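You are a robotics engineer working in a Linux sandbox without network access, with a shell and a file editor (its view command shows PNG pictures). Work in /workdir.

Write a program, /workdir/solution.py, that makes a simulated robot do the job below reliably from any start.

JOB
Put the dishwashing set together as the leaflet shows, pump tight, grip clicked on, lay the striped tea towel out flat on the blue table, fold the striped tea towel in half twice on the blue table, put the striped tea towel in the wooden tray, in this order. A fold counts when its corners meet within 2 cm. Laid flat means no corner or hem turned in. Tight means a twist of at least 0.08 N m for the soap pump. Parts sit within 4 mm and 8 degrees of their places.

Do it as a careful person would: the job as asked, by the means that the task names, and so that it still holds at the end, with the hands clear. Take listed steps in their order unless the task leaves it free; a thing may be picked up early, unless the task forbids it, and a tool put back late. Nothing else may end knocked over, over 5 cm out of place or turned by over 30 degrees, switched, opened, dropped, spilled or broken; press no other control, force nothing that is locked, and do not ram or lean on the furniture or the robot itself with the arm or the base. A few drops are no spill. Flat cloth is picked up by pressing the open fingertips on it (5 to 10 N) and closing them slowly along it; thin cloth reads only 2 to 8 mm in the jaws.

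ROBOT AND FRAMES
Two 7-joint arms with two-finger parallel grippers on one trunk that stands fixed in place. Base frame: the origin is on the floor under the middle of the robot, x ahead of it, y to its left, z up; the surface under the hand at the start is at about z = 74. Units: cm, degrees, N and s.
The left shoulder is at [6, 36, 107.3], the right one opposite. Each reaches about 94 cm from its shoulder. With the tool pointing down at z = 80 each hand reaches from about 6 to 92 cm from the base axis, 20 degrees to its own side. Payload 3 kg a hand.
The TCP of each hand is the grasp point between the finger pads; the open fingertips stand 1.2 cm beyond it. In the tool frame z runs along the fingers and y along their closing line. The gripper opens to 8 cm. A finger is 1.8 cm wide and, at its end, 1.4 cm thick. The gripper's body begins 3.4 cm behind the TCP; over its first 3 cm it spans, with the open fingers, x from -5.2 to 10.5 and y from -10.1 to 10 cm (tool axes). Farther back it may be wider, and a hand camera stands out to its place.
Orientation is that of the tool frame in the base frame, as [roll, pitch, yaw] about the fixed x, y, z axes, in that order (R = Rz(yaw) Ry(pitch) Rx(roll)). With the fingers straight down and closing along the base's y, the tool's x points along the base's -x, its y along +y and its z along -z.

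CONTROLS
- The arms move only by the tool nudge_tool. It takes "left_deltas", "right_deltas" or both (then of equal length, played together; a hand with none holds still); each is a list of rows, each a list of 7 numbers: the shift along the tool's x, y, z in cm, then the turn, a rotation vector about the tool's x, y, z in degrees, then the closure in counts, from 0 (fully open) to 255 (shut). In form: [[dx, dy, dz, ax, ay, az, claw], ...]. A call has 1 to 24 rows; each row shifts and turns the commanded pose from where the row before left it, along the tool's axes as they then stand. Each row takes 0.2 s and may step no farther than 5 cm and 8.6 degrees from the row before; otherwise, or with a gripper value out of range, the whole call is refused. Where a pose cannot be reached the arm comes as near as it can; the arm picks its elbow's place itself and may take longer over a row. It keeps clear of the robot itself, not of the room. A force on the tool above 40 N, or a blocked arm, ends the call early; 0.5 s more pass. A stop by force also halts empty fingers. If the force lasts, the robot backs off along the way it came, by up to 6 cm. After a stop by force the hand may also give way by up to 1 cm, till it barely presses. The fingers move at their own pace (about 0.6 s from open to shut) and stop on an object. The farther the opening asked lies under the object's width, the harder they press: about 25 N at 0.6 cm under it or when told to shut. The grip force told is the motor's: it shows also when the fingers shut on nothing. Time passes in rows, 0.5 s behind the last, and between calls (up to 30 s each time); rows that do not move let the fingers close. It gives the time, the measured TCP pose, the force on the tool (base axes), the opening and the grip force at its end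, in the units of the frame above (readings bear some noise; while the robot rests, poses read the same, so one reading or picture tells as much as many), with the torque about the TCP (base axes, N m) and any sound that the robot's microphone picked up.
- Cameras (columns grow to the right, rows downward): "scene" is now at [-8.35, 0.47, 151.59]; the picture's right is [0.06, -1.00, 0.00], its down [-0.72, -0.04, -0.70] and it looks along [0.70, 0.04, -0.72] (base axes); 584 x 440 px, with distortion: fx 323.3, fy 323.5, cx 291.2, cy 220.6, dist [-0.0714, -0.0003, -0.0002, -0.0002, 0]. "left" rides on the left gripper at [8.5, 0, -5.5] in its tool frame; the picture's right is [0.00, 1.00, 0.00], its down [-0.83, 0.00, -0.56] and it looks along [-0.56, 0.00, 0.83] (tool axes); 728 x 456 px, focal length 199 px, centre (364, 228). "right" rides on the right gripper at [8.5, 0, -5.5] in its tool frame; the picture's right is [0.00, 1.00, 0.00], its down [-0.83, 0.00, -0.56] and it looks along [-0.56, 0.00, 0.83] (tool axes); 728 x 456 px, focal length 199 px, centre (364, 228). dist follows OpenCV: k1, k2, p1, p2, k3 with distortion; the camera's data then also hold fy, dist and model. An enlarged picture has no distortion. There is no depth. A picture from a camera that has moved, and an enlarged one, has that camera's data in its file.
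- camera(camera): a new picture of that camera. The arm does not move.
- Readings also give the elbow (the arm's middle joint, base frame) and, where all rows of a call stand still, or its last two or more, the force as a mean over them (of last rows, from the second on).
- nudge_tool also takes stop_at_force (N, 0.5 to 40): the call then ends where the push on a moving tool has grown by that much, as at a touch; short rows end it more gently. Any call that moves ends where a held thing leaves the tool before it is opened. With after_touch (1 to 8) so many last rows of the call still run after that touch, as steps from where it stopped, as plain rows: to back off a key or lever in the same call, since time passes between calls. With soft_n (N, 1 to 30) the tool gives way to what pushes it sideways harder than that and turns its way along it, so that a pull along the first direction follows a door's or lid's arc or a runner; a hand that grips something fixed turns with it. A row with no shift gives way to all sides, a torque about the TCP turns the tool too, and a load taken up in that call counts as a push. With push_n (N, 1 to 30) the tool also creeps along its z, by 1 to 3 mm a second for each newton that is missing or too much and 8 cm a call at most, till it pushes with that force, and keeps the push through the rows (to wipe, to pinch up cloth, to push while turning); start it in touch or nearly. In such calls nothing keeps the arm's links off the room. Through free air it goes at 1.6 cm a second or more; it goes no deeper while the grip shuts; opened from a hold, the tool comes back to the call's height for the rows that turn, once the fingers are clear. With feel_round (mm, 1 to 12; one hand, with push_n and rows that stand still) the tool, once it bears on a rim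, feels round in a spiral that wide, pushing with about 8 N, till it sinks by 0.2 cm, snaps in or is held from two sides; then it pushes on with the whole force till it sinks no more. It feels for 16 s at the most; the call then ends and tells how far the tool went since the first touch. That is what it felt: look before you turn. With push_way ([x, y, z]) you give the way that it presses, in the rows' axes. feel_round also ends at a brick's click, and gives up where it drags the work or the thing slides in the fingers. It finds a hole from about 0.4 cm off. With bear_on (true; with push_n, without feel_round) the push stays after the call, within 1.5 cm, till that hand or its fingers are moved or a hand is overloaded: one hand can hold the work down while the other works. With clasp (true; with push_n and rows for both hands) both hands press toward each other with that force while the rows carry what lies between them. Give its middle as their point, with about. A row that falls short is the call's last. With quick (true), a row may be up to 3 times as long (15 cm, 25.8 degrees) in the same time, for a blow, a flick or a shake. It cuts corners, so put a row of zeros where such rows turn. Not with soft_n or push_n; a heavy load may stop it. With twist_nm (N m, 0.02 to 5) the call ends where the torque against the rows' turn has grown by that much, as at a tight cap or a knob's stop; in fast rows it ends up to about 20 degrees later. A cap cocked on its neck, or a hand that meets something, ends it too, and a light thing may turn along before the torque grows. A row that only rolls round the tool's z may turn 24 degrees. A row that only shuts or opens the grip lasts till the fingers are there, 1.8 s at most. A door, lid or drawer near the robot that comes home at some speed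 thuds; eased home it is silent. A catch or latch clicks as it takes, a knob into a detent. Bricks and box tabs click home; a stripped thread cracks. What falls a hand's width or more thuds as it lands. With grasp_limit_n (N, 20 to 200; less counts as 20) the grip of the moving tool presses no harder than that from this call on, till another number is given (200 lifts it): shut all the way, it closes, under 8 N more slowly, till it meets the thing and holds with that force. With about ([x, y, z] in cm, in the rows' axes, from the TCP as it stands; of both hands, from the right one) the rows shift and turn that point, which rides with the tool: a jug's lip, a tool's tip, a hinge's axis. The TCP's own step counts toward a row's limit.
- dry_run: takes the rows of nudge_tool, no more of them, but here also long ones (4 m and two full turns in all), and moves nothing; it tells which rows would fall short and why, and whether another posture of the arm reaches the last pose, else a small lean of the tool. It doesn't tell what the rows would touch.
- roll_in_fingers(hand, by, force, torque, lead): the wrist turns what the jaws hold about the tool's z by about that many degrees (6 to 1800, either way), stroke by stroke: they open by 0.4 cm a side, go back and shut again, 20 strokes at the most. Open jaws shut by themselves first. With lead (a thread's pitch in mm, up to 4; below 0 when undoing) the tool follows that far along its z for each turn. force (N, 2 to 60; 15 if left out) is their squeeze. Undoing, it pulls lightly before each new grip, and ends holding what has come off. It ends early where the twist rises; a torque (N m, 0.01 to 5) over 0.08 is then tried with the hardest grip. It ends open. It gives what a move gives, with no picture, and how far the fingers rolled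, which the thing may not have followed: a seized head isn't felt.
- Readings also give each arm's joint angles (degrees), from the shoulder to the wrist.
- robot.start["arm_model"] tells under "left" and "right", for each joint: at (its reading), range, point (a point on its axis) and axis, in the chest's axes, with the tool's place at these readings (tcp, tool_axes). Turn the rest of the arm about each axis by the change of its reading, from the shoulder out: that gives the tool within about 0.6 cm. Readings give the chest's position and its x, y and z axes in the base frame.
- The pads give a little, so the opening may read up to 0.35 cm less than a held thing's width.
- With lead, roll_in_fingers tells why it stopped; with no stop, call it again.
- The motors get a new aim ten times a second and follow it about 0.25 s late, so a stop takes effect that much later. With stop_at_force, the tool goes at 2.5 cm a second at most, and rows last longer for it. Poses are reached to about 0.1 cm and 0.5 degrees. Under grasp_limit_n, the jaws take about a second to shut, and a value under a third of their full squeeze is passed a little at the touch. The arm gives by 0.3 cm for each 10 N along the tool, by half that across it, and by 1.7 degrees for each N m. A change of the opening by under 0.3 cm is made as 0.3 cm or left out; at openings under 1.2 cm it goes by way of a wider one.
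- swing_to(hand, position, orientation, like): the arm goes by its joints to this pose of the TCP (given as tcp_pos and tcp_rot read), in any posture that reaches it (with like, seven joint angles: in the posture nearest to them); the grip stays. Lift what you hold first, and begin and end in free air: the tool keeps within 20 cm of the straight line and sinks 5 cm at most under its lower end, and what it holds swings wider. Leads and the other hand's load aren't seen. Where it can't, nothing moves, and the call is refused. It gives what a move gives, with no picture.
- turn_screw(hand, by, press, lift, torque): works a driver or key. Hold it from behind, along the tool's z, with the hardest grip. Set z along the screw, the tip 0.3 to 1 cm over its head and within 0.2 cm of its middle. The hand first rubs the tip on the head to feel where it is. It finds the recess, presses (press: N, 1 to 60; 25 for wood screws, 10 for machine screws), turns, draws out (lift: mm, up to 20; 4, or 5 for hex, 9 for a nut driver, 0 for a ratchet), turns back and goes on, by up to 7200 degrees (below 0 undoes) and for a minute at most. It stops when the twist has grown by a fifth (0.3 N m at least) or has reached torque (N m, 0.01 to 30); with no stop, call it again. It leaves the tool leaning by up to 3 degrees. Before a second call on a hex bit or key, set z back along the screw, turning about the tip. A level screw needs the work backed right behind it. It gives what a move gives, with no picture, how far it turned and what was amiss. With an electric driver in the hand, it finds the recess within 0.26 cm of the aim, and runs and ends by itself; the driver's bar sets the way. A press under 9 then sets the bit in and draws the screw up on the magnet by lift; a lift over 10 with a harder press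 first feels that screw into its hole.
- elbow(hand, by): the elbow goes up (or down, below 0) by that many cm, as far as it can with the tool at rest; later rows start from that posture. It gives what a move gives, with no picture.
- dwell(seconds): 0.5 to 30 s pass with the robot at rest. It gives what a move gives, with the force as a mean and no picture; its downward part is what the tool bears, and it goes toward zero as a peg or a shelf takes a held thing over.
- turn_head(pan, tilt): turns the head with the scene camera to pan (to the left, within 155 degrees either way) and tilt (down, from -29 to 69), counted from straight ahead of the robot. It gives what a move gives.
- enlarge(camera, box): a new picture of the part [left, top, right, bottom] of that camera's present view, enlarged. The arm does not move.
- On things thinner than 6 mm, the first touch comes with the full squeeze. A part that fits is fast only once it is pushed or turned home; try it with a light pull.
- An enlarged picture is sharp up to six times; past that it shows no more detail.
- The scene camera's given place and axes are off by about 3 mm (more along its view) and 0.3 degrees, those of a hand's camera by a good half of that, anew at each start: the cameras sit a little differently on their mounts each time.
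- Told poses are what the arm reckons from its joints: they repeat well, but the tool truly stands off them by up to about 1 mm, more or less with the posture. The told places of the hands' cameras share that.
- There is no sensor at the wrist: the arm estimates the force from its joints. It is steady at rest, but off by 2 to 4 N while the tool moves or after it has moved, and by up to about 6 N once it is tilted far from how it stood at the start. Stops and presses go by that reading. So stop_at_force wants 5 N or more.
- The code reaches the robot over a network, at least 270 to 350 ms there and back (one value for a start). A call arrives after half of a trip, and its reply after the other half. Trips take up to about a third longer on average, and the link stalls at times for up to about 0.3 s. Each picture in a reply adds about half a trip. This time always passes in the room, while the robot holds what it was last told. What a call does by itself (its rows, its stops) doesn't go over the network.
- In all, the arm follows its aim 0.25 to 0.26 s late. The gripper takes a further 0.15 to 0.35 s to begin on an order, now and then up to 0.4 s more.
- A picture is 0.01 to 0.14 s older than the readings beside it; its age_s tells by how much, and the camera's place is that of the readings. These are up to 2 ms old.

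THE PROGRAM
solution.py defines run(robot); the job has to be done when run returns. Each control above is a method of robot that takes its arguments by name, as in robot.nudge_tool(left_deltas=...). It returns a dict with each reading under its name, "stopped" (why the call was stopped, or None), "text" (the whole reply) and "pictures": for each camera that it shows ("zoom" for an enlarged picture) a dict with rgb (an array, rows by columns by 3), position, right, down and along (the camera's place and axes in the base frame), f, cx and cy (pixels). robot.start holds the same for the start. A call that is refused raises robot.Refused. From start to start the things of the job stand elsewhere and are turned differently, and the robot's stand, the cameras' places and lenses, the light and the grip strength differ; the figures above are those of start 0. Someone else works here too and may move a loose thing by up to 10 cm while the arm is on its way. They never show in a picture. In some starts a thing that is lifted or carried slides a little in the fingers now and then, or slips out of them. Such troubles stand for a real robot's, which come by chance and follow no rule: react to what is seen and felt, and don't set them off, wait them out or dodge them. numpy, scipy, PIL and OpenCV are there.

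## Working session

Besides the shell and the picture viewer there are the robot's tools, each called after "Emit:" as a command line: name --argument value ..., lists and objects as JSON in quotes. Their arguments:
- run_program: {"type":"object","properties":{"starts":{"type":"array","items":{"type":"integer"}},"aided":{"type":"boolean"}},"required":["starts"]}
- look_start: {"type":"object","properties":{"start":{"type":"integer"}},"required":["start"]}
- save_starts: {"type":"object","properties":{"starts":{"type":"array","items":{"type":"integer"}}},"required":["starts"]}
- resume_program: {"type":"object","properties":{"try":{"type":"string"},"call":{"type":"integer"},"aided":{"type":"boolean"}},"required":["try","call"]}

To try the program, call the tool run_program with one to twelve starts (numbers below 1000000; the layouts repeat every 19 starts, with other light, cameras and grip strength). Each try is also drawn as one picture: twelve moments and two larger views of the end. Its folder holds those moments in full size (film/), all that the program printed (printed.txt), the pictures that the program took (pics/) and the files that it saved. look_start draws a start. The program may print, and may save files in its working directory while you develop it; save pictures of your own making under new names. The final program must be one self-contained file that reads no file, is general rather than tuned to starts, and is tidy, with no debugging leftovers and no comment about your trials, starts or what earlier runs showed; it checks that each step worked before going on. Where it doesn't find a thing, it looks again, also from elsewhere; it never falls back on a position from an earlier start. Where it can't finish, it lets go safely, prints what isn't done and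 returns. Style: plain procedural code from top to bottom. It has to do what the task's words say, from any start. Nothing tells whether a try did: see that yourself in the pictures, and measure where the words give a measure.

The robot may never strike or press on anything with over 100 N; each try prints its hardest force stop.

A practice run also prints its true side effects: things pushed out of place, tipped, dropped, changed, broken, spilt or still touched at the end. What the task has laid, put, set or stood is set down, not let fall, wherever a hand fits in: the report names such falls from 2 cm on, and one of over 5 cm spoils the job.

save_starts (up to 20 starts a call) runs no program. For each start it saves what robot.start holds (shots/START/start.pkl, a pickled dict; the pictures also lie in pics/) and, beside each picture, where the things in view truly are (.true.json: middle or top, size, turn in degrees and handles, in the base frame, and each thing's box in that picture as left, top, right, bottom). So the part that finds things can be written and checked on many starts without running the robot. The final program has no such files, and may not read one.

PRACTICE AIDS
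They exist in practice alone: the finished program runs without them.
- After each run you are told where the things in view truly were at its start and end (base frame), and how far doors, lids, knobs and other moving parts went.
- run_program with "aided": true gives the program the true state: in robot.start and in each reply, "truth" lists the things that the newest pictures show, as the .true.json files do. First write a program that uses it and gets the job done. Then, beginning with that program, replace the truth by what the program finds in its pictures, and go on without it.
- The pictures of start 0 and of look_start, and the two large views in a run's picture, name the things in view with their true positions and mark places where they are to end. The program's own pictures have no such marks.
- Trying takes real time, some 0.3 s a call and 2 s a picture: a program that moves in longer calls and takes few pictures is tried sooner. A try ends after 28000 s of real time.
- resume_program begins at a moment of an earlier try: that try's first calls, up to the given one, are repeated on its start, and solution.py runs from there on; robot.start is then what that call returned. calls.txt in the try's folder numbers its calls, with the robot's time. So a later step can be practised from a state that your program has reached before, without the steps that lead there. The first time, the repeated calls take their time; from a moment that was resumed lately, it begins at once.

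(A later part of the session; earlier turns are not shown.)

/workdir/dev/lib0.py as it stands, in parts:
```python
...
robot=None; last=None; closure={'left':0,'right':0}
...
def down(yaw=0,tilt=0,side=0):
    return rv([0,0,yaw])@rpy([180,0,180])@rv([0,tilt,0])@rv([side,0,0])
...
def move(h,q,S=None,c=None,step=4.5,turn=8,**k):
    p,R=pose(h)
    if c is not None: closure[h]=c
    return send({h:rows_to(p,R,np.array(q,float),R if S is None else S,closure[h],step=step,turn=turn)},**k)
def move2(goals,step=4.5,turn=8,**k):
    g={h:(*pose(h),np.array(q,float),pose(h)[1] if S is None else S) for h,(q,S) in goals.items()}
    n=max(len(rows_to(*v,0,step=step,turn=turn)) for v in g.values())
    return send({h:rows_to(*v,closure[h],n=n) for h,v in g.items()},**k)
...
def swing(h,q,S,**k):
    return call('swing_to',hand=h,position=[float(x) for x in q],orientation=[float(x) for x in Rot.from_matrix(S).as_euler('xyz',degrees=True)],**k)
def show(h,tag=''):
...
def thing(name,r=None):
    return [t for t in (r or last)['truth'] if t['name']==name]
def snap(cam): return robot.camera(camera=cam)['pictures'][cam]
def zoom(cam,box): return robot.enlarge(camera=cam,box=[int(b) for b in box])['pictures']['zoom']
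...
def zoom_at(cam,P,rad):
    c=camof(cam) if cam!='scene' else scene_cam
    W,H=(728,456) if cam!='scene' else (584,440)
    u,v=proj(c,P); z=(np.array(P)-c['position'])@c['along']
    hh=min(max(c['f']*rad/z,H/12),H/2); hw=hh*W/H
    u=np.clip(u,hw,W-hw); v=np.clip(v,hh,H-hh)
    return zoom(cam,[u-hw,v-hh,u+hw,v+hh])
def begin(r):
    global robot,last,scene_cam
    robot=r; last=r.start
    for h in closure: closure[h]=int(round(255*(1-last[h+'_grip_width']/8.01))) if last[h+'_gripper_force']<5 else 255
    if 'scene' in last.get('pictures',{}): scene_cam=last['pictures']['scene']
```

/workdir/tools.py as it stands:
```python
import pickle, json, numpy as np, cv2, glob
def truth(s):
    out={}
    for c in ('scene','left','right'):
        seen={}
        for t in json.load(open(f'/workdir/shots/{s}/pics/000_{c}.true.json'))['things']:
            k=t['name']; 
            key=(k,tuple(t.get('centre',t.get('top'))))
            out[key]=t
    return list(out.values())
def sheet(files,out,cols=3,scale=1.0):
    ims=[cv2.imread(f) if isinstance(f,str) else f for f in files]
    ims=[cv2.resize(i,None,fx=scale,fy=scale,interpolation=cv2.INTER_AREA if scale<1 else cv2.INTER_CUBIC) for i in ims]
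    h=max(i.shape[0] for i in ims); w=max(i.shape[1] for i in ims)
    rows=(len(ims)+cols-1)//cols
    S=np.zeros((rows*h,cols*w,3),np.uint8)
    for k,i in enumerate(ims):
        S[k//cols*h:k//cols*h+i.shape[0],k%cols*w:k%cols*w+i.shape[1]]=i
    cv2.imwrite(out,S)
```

View /workdir/v.png

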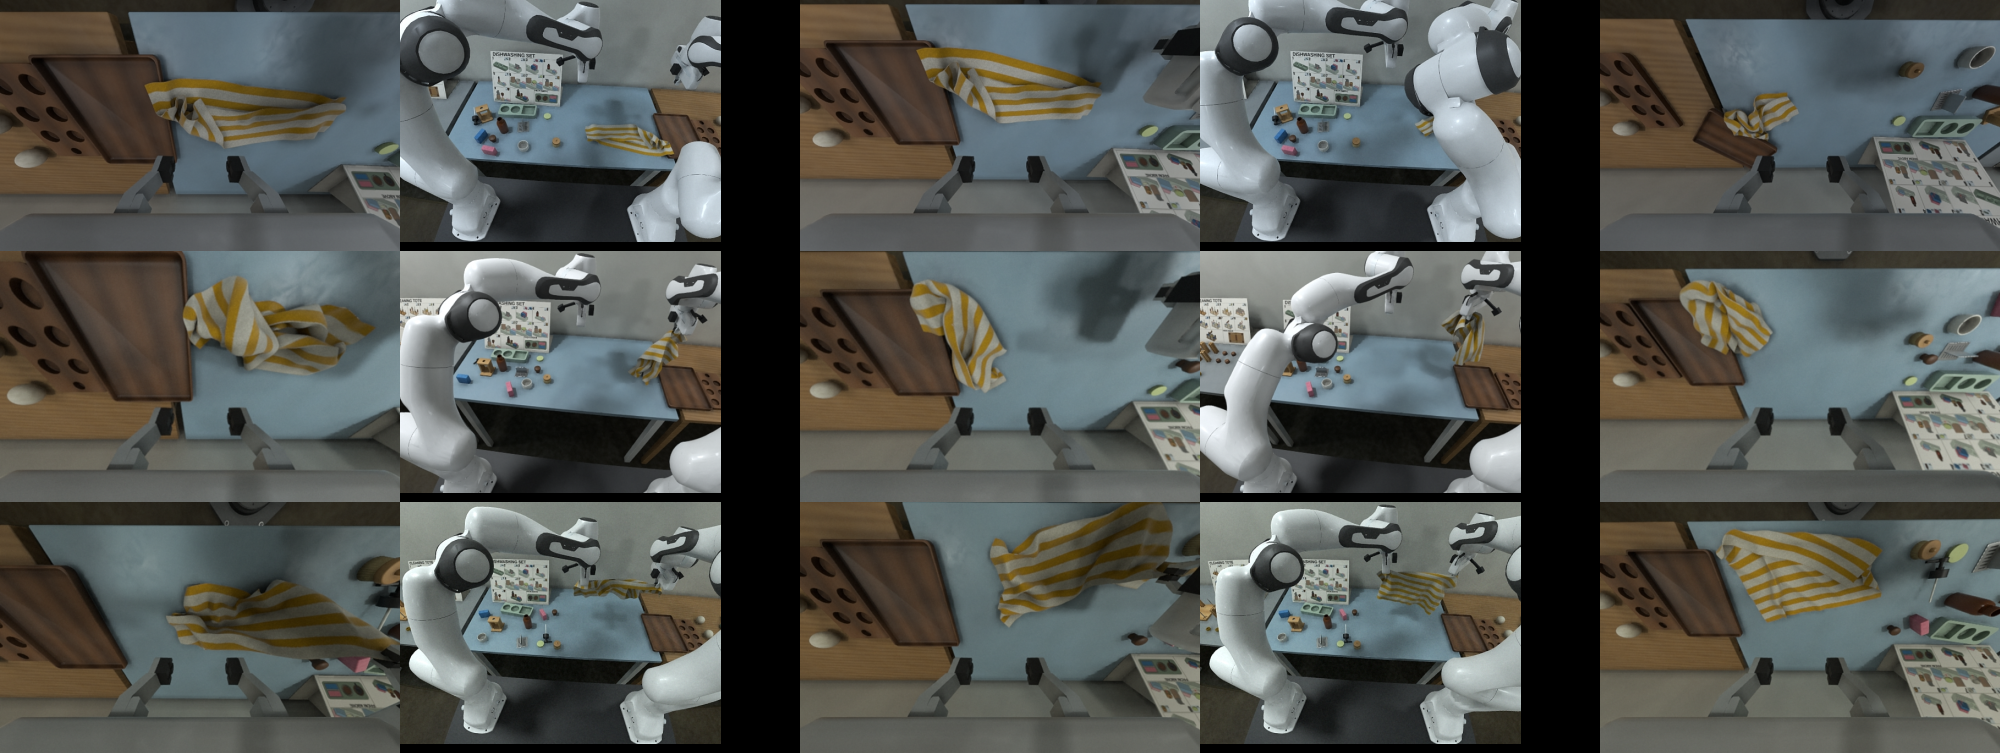

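View /workdir/v2.png

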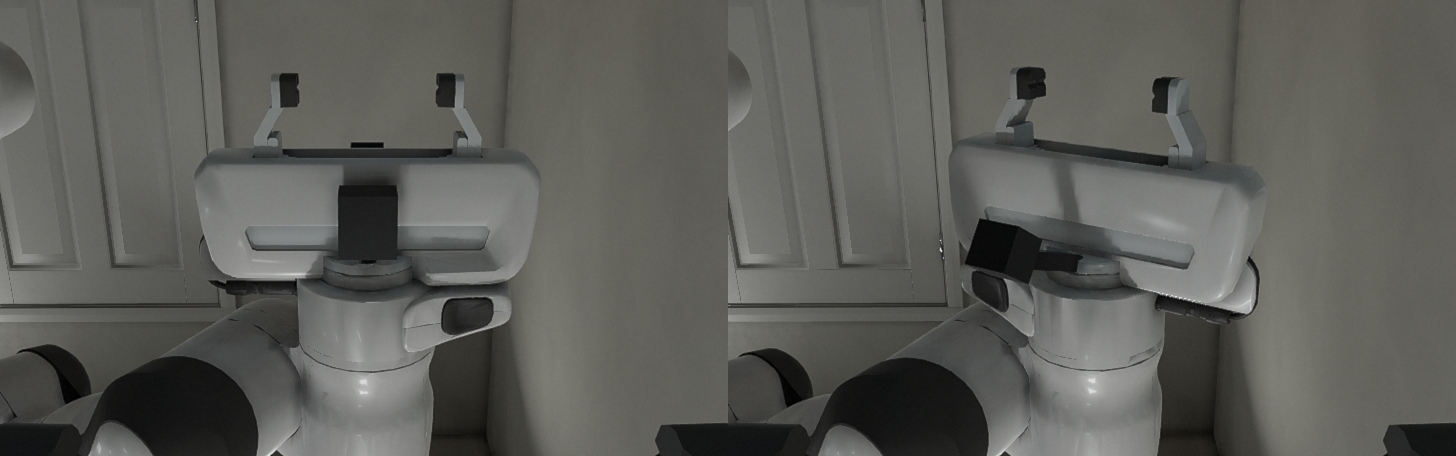

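```bash
cd /workdir
python3 -c "
from tools import *
sheet([cv2.imread(f'shots/{i}/pics/000_left.png')[20:330,100:620] for i in range(1,19)],'v.png',4,.85)
"
```

```text
(no output)
```

View /workdir/v.png

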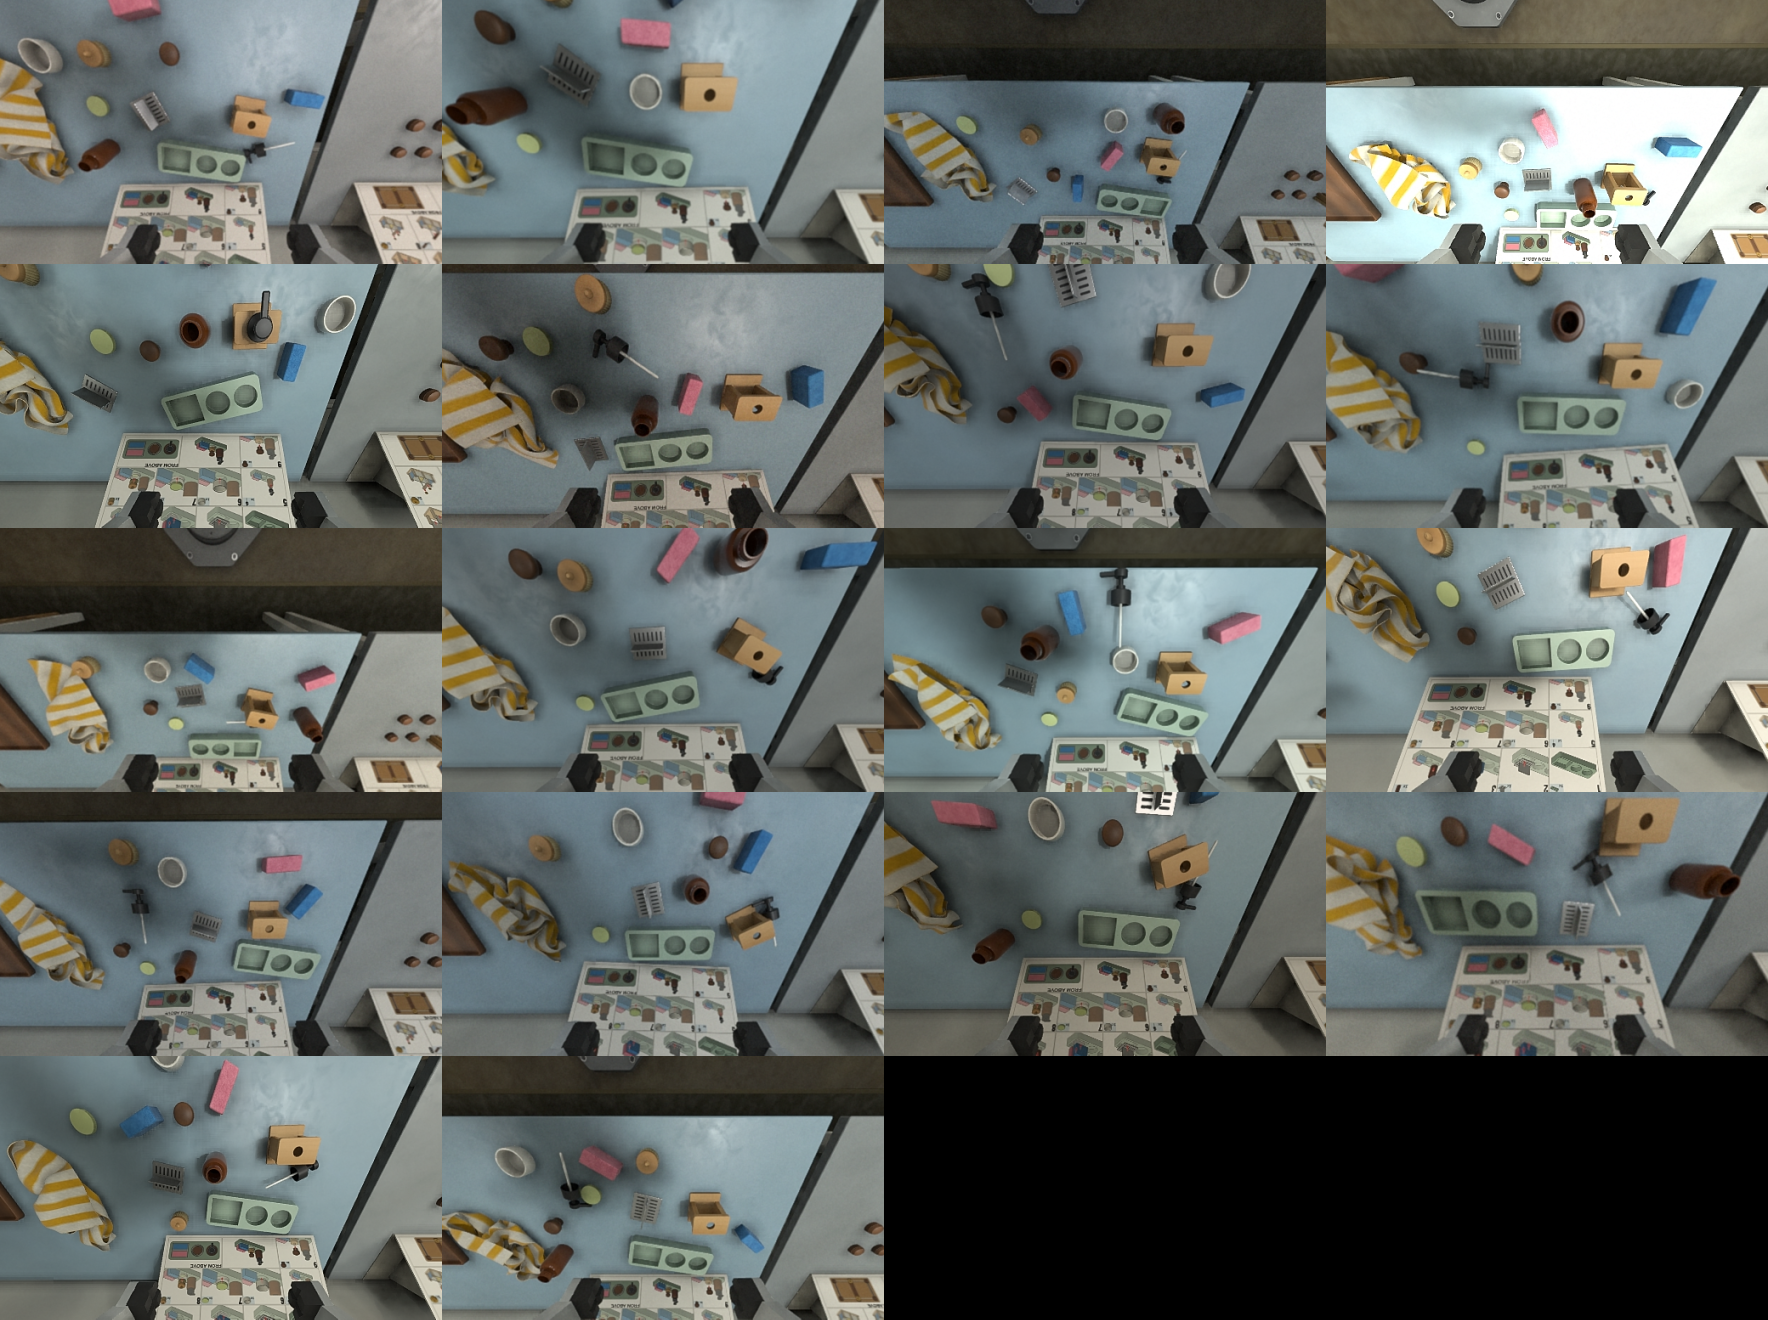

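```bash
cd /workdir; cat >> tools.py <<'E'
def load(f):
    c={k:(np.array(v) if isinstance(v,list) else v) for k,v in json.load(open(f.replace('.png','.json'))).items()}
    c['rgb']=cv2.imread(f)[:,:,::-1].copy(); return c
def proj(c,P):
    d=np.asarray(P,float)-c['position']
    z=d@c['along']; x=d@c['right']/z; y=d@c['down']/z
    if 'dist' in c:
        r2=x*x+y*y; s=1+c['dist'][0]*r2+c['dist'][1]*r2*r2; x=x*s; y=y*s
    return np.stack([c['cx']+c['f']*x,c['cy']+c.get('fy',c['f'])*y],-1)
def rect(c,o,a,b,ra,rb,s=40,grid=True,gain=1.0):
    A,B=np.meshgrid(np.arange(ra[0],ra[1],1/s),np.arange(rb[1],rb[0],-1/s))
    uv=proj(c,np.array(o)+A[...,None]*np.array(a)+B[...,None]*np.array(b)).astype(np.float32)
    im=cv2.remap(c['rgb'][:,:,::-1].copy(),uv[...,0],uv[...,1],cv2.INTER_CUBIC)
    im=(255*(im/255.)**(1/gain)).astype(np.uint8)
    if grid:
        ov=im.copy()
        for x in range(int(np.ceil(ra[0])),int(ra[1])+1):
            u=int(round((x-ra[0])*s)); cv2.line(ov,(u,0),(u,im.shape[0]),(0,255,255),1); cv2.putText(im,str(x),(u+2,12),0,.4,(0,255,255))
        for y in range(int(np.ceil(rb[0])),int(rb[1])+1):
            v=int(round((rb[1]-y)*s)); cv2.line(ov,(0,v),(im.shape[1],v),(0,255,255),1); cv2.putText(im,str(y),(2,v-2),0,.4,(0,255,255))
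        im=cv2.addWeighted(im,.75,ov,.25,0)
    return im
E
python3 -c "
from tools import *
d='runs/003_start0/pics/'
t=np.radians(-86); a=[np.cos(t),np.sin(t),0]; b=[-np.sin(t),np.cos(t),0]
i1=rect(load(d+'025_zoom.png'),[72.3,38.9,77],a,b,(-12,12),(-5,5),50)
c=load('runs/005_start0/pics/003_zoom.png')
i2=rect(c,[48,-12,103],[-1,0,0],[0,0,1],(-8,12),(-2,20),28,gain=1.3)
c=load('runs/007_start7/pics/'+sorted(x for x in __import__('os').listdir('runs/007_start7/pics') if 'zoom.png' in x)[0])
i3=rect(c,[48,-12,103],[-1,0,0],[0,0,1],(-11,11),(-2,20),28,gain=1.3)
top=np.zeros((i1.shape[0]+i2.shape[0],1200,3),np.uint8); top[:500]=i1; top[500:,:i2.shape[1]]=i2; top[500:,570:570+i3.shape[1]]=i3
cv2.imwrite('v.png',top)
ims=[]
for f,cen,h in ((48,[70.3,21.3],11),(58,[51.3,7.6],2),(63,[66.8,8.9],5),(73,[61.6,27.3],5),(53,[46,-.1],4)):
    ims.append(rect(load(d+'%03d_zoom.png'%f),[*cen,74],[0,1,0],[0,0,1],(-3,3),(-2,11.5),55,gain=1.4))
sheet(ims,'v2.png',5)
"
```

```text
Traceback (most recent call last):
  File "<string>", line 6, in <module>
    c=load('runs/005_start0/pics/003_zoom.png')
  File "/workdir/tools.py", line 21, in load
    c={k:(np.array(v) if isinstance(v,list) else v) for k,v in json.load(open(f.replace('.png','.json'))).items()}
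                                                                         ~~~~^^^^^^^^^^^^^^^^^^^^^^^^^^^
FileNotFoundError: [Errno 2] No such file or directory: 'runs/005_start0/pics/003_zoom.json'
```

View /workdir/v.png

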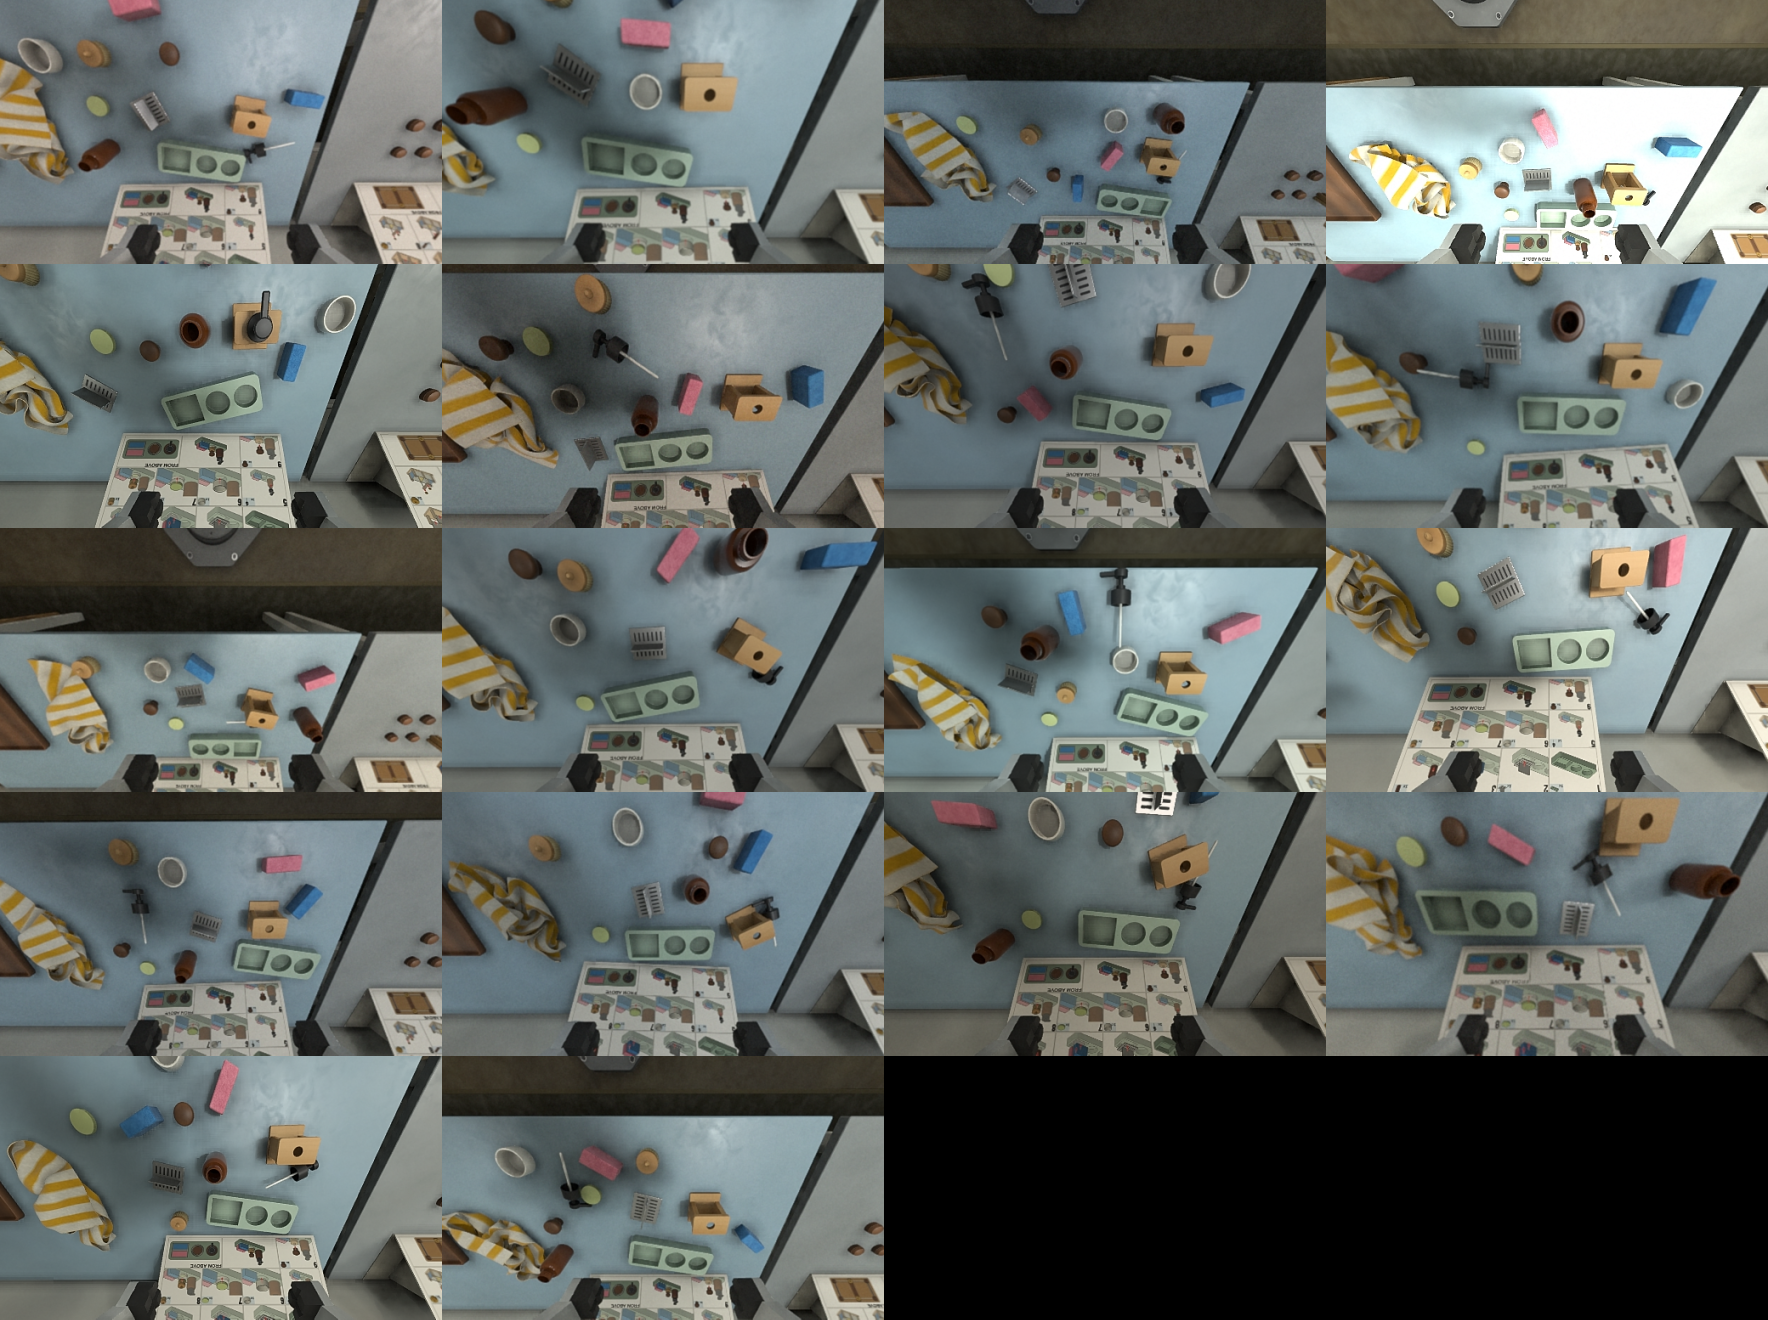

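```bash
cd /workdir; rm -f v.png v2.png; python3 -c "
from tools import *
d='runs/003_start0/pics/'
t=np.radians(-86); a=[np.cos(t),np.sin(t),0]; b=[-np.sin(t),np.cos(t),0]
i1=rect(load(d+'025_zoom.png'),[72.3,38.9,77],a,b,(-12,12),(-5,5),50)
c=load(sorted(glob.glob('runs/005_start0/pics/*zoom.png'))[0])
i2=rect(c,[48,-12,103],[-1,0,0],[0,0,1],(-8,12),(-2,20),28,gain=1.3)
c=load(sorted(glob.glob('runs/007_start7/pics/*zoom.png'))[0])
i3=rect(c,[48,-12,103],[-1,0,0],[0,0,1],(-11,11),(-2,20),28,gain=1.3)
top=np.zeros((i1.shape[0]+i2.shape[0],1200,3),np.uint8); top[:500]=i1; top[500:,:i2.shape[1]]=i2; top[500:,570:570+i3.shape[1]]=i3
cv2.imwrite('v.png',top)
print(c['position'])
"
```

```text
[47.95 29.54 96.18]
```

View /workdir/v.png

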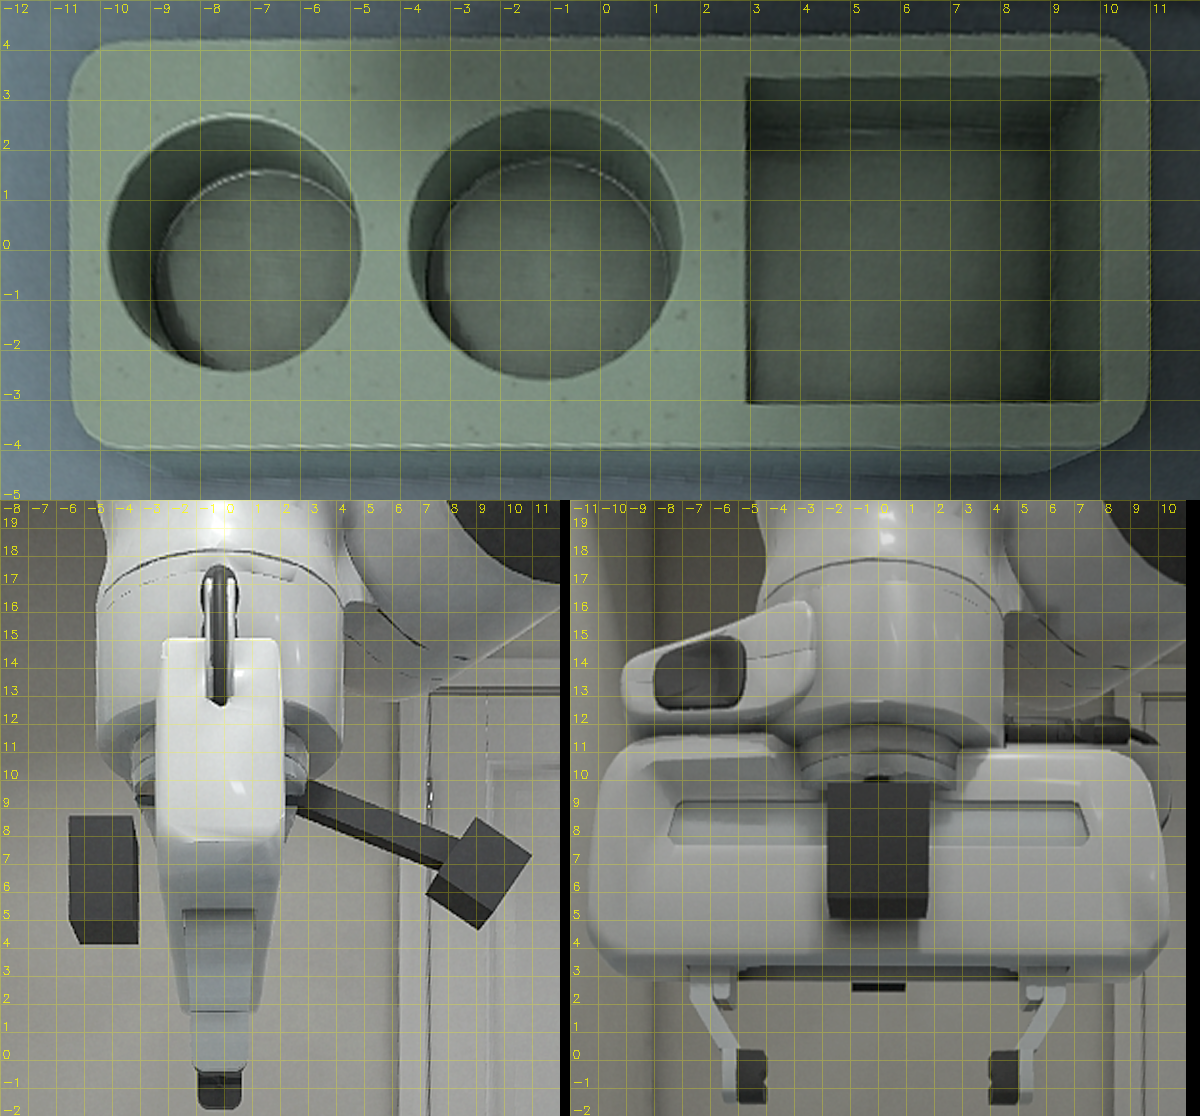

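```bash
cd /workdir
cat > dev/e4.py <<'E'
def run(r):
    global scene_cam
    begin(r)
    tb=thing('blue table')[0]['top']; xf=tb[0]-28.9; yl=tb[1]+59
    o=thing('stoneware organizer')[0]; oc=np.array(o['centre'])
    move2({'left':([30,62,112],down(0)),'right':([30,-58,112],down(0))})
    scene_cam=snap('scene')
    zoom_at('scene',[xf+20,yl-22,76],19); zoom_at('scene',[xf+20,yl-64,76],19)
    for d in (22,58):
        q=np.array([xf+27,yl-d,104]); 
        s=q[:2]-[6,36]; 
        if np.linalg.norm(s)>70: q[:2]=[6,36]+s/np.linalg.norm(s)*70
        move('left',q,down(0,17)); zoom('left',[136,20,591,305])
    for yaw,tilt,z in ((-75,0,94),(0,-12,92),(75,0,94)):
        R=down(yaw,tilt); q=oc+[0,0,z-75.5]; q[:2]+=(R@[-1,0,0])[:2]*(2+tilt*.7)
        move('left',q,R); zoom_at('left',oc,11.5)
    d=robot.dry_run(left_deltas=[[0,0,0,0,0,30,0],[-60,0,0,0,0,0,0]])
    print({k:v for k,v in d.items() if k in('text','stopped')},list(d)) if tb[0]>74 else 0
E
cat dev/lib0.py dev/e4.py > solution.py
```

```text
(no output)
```

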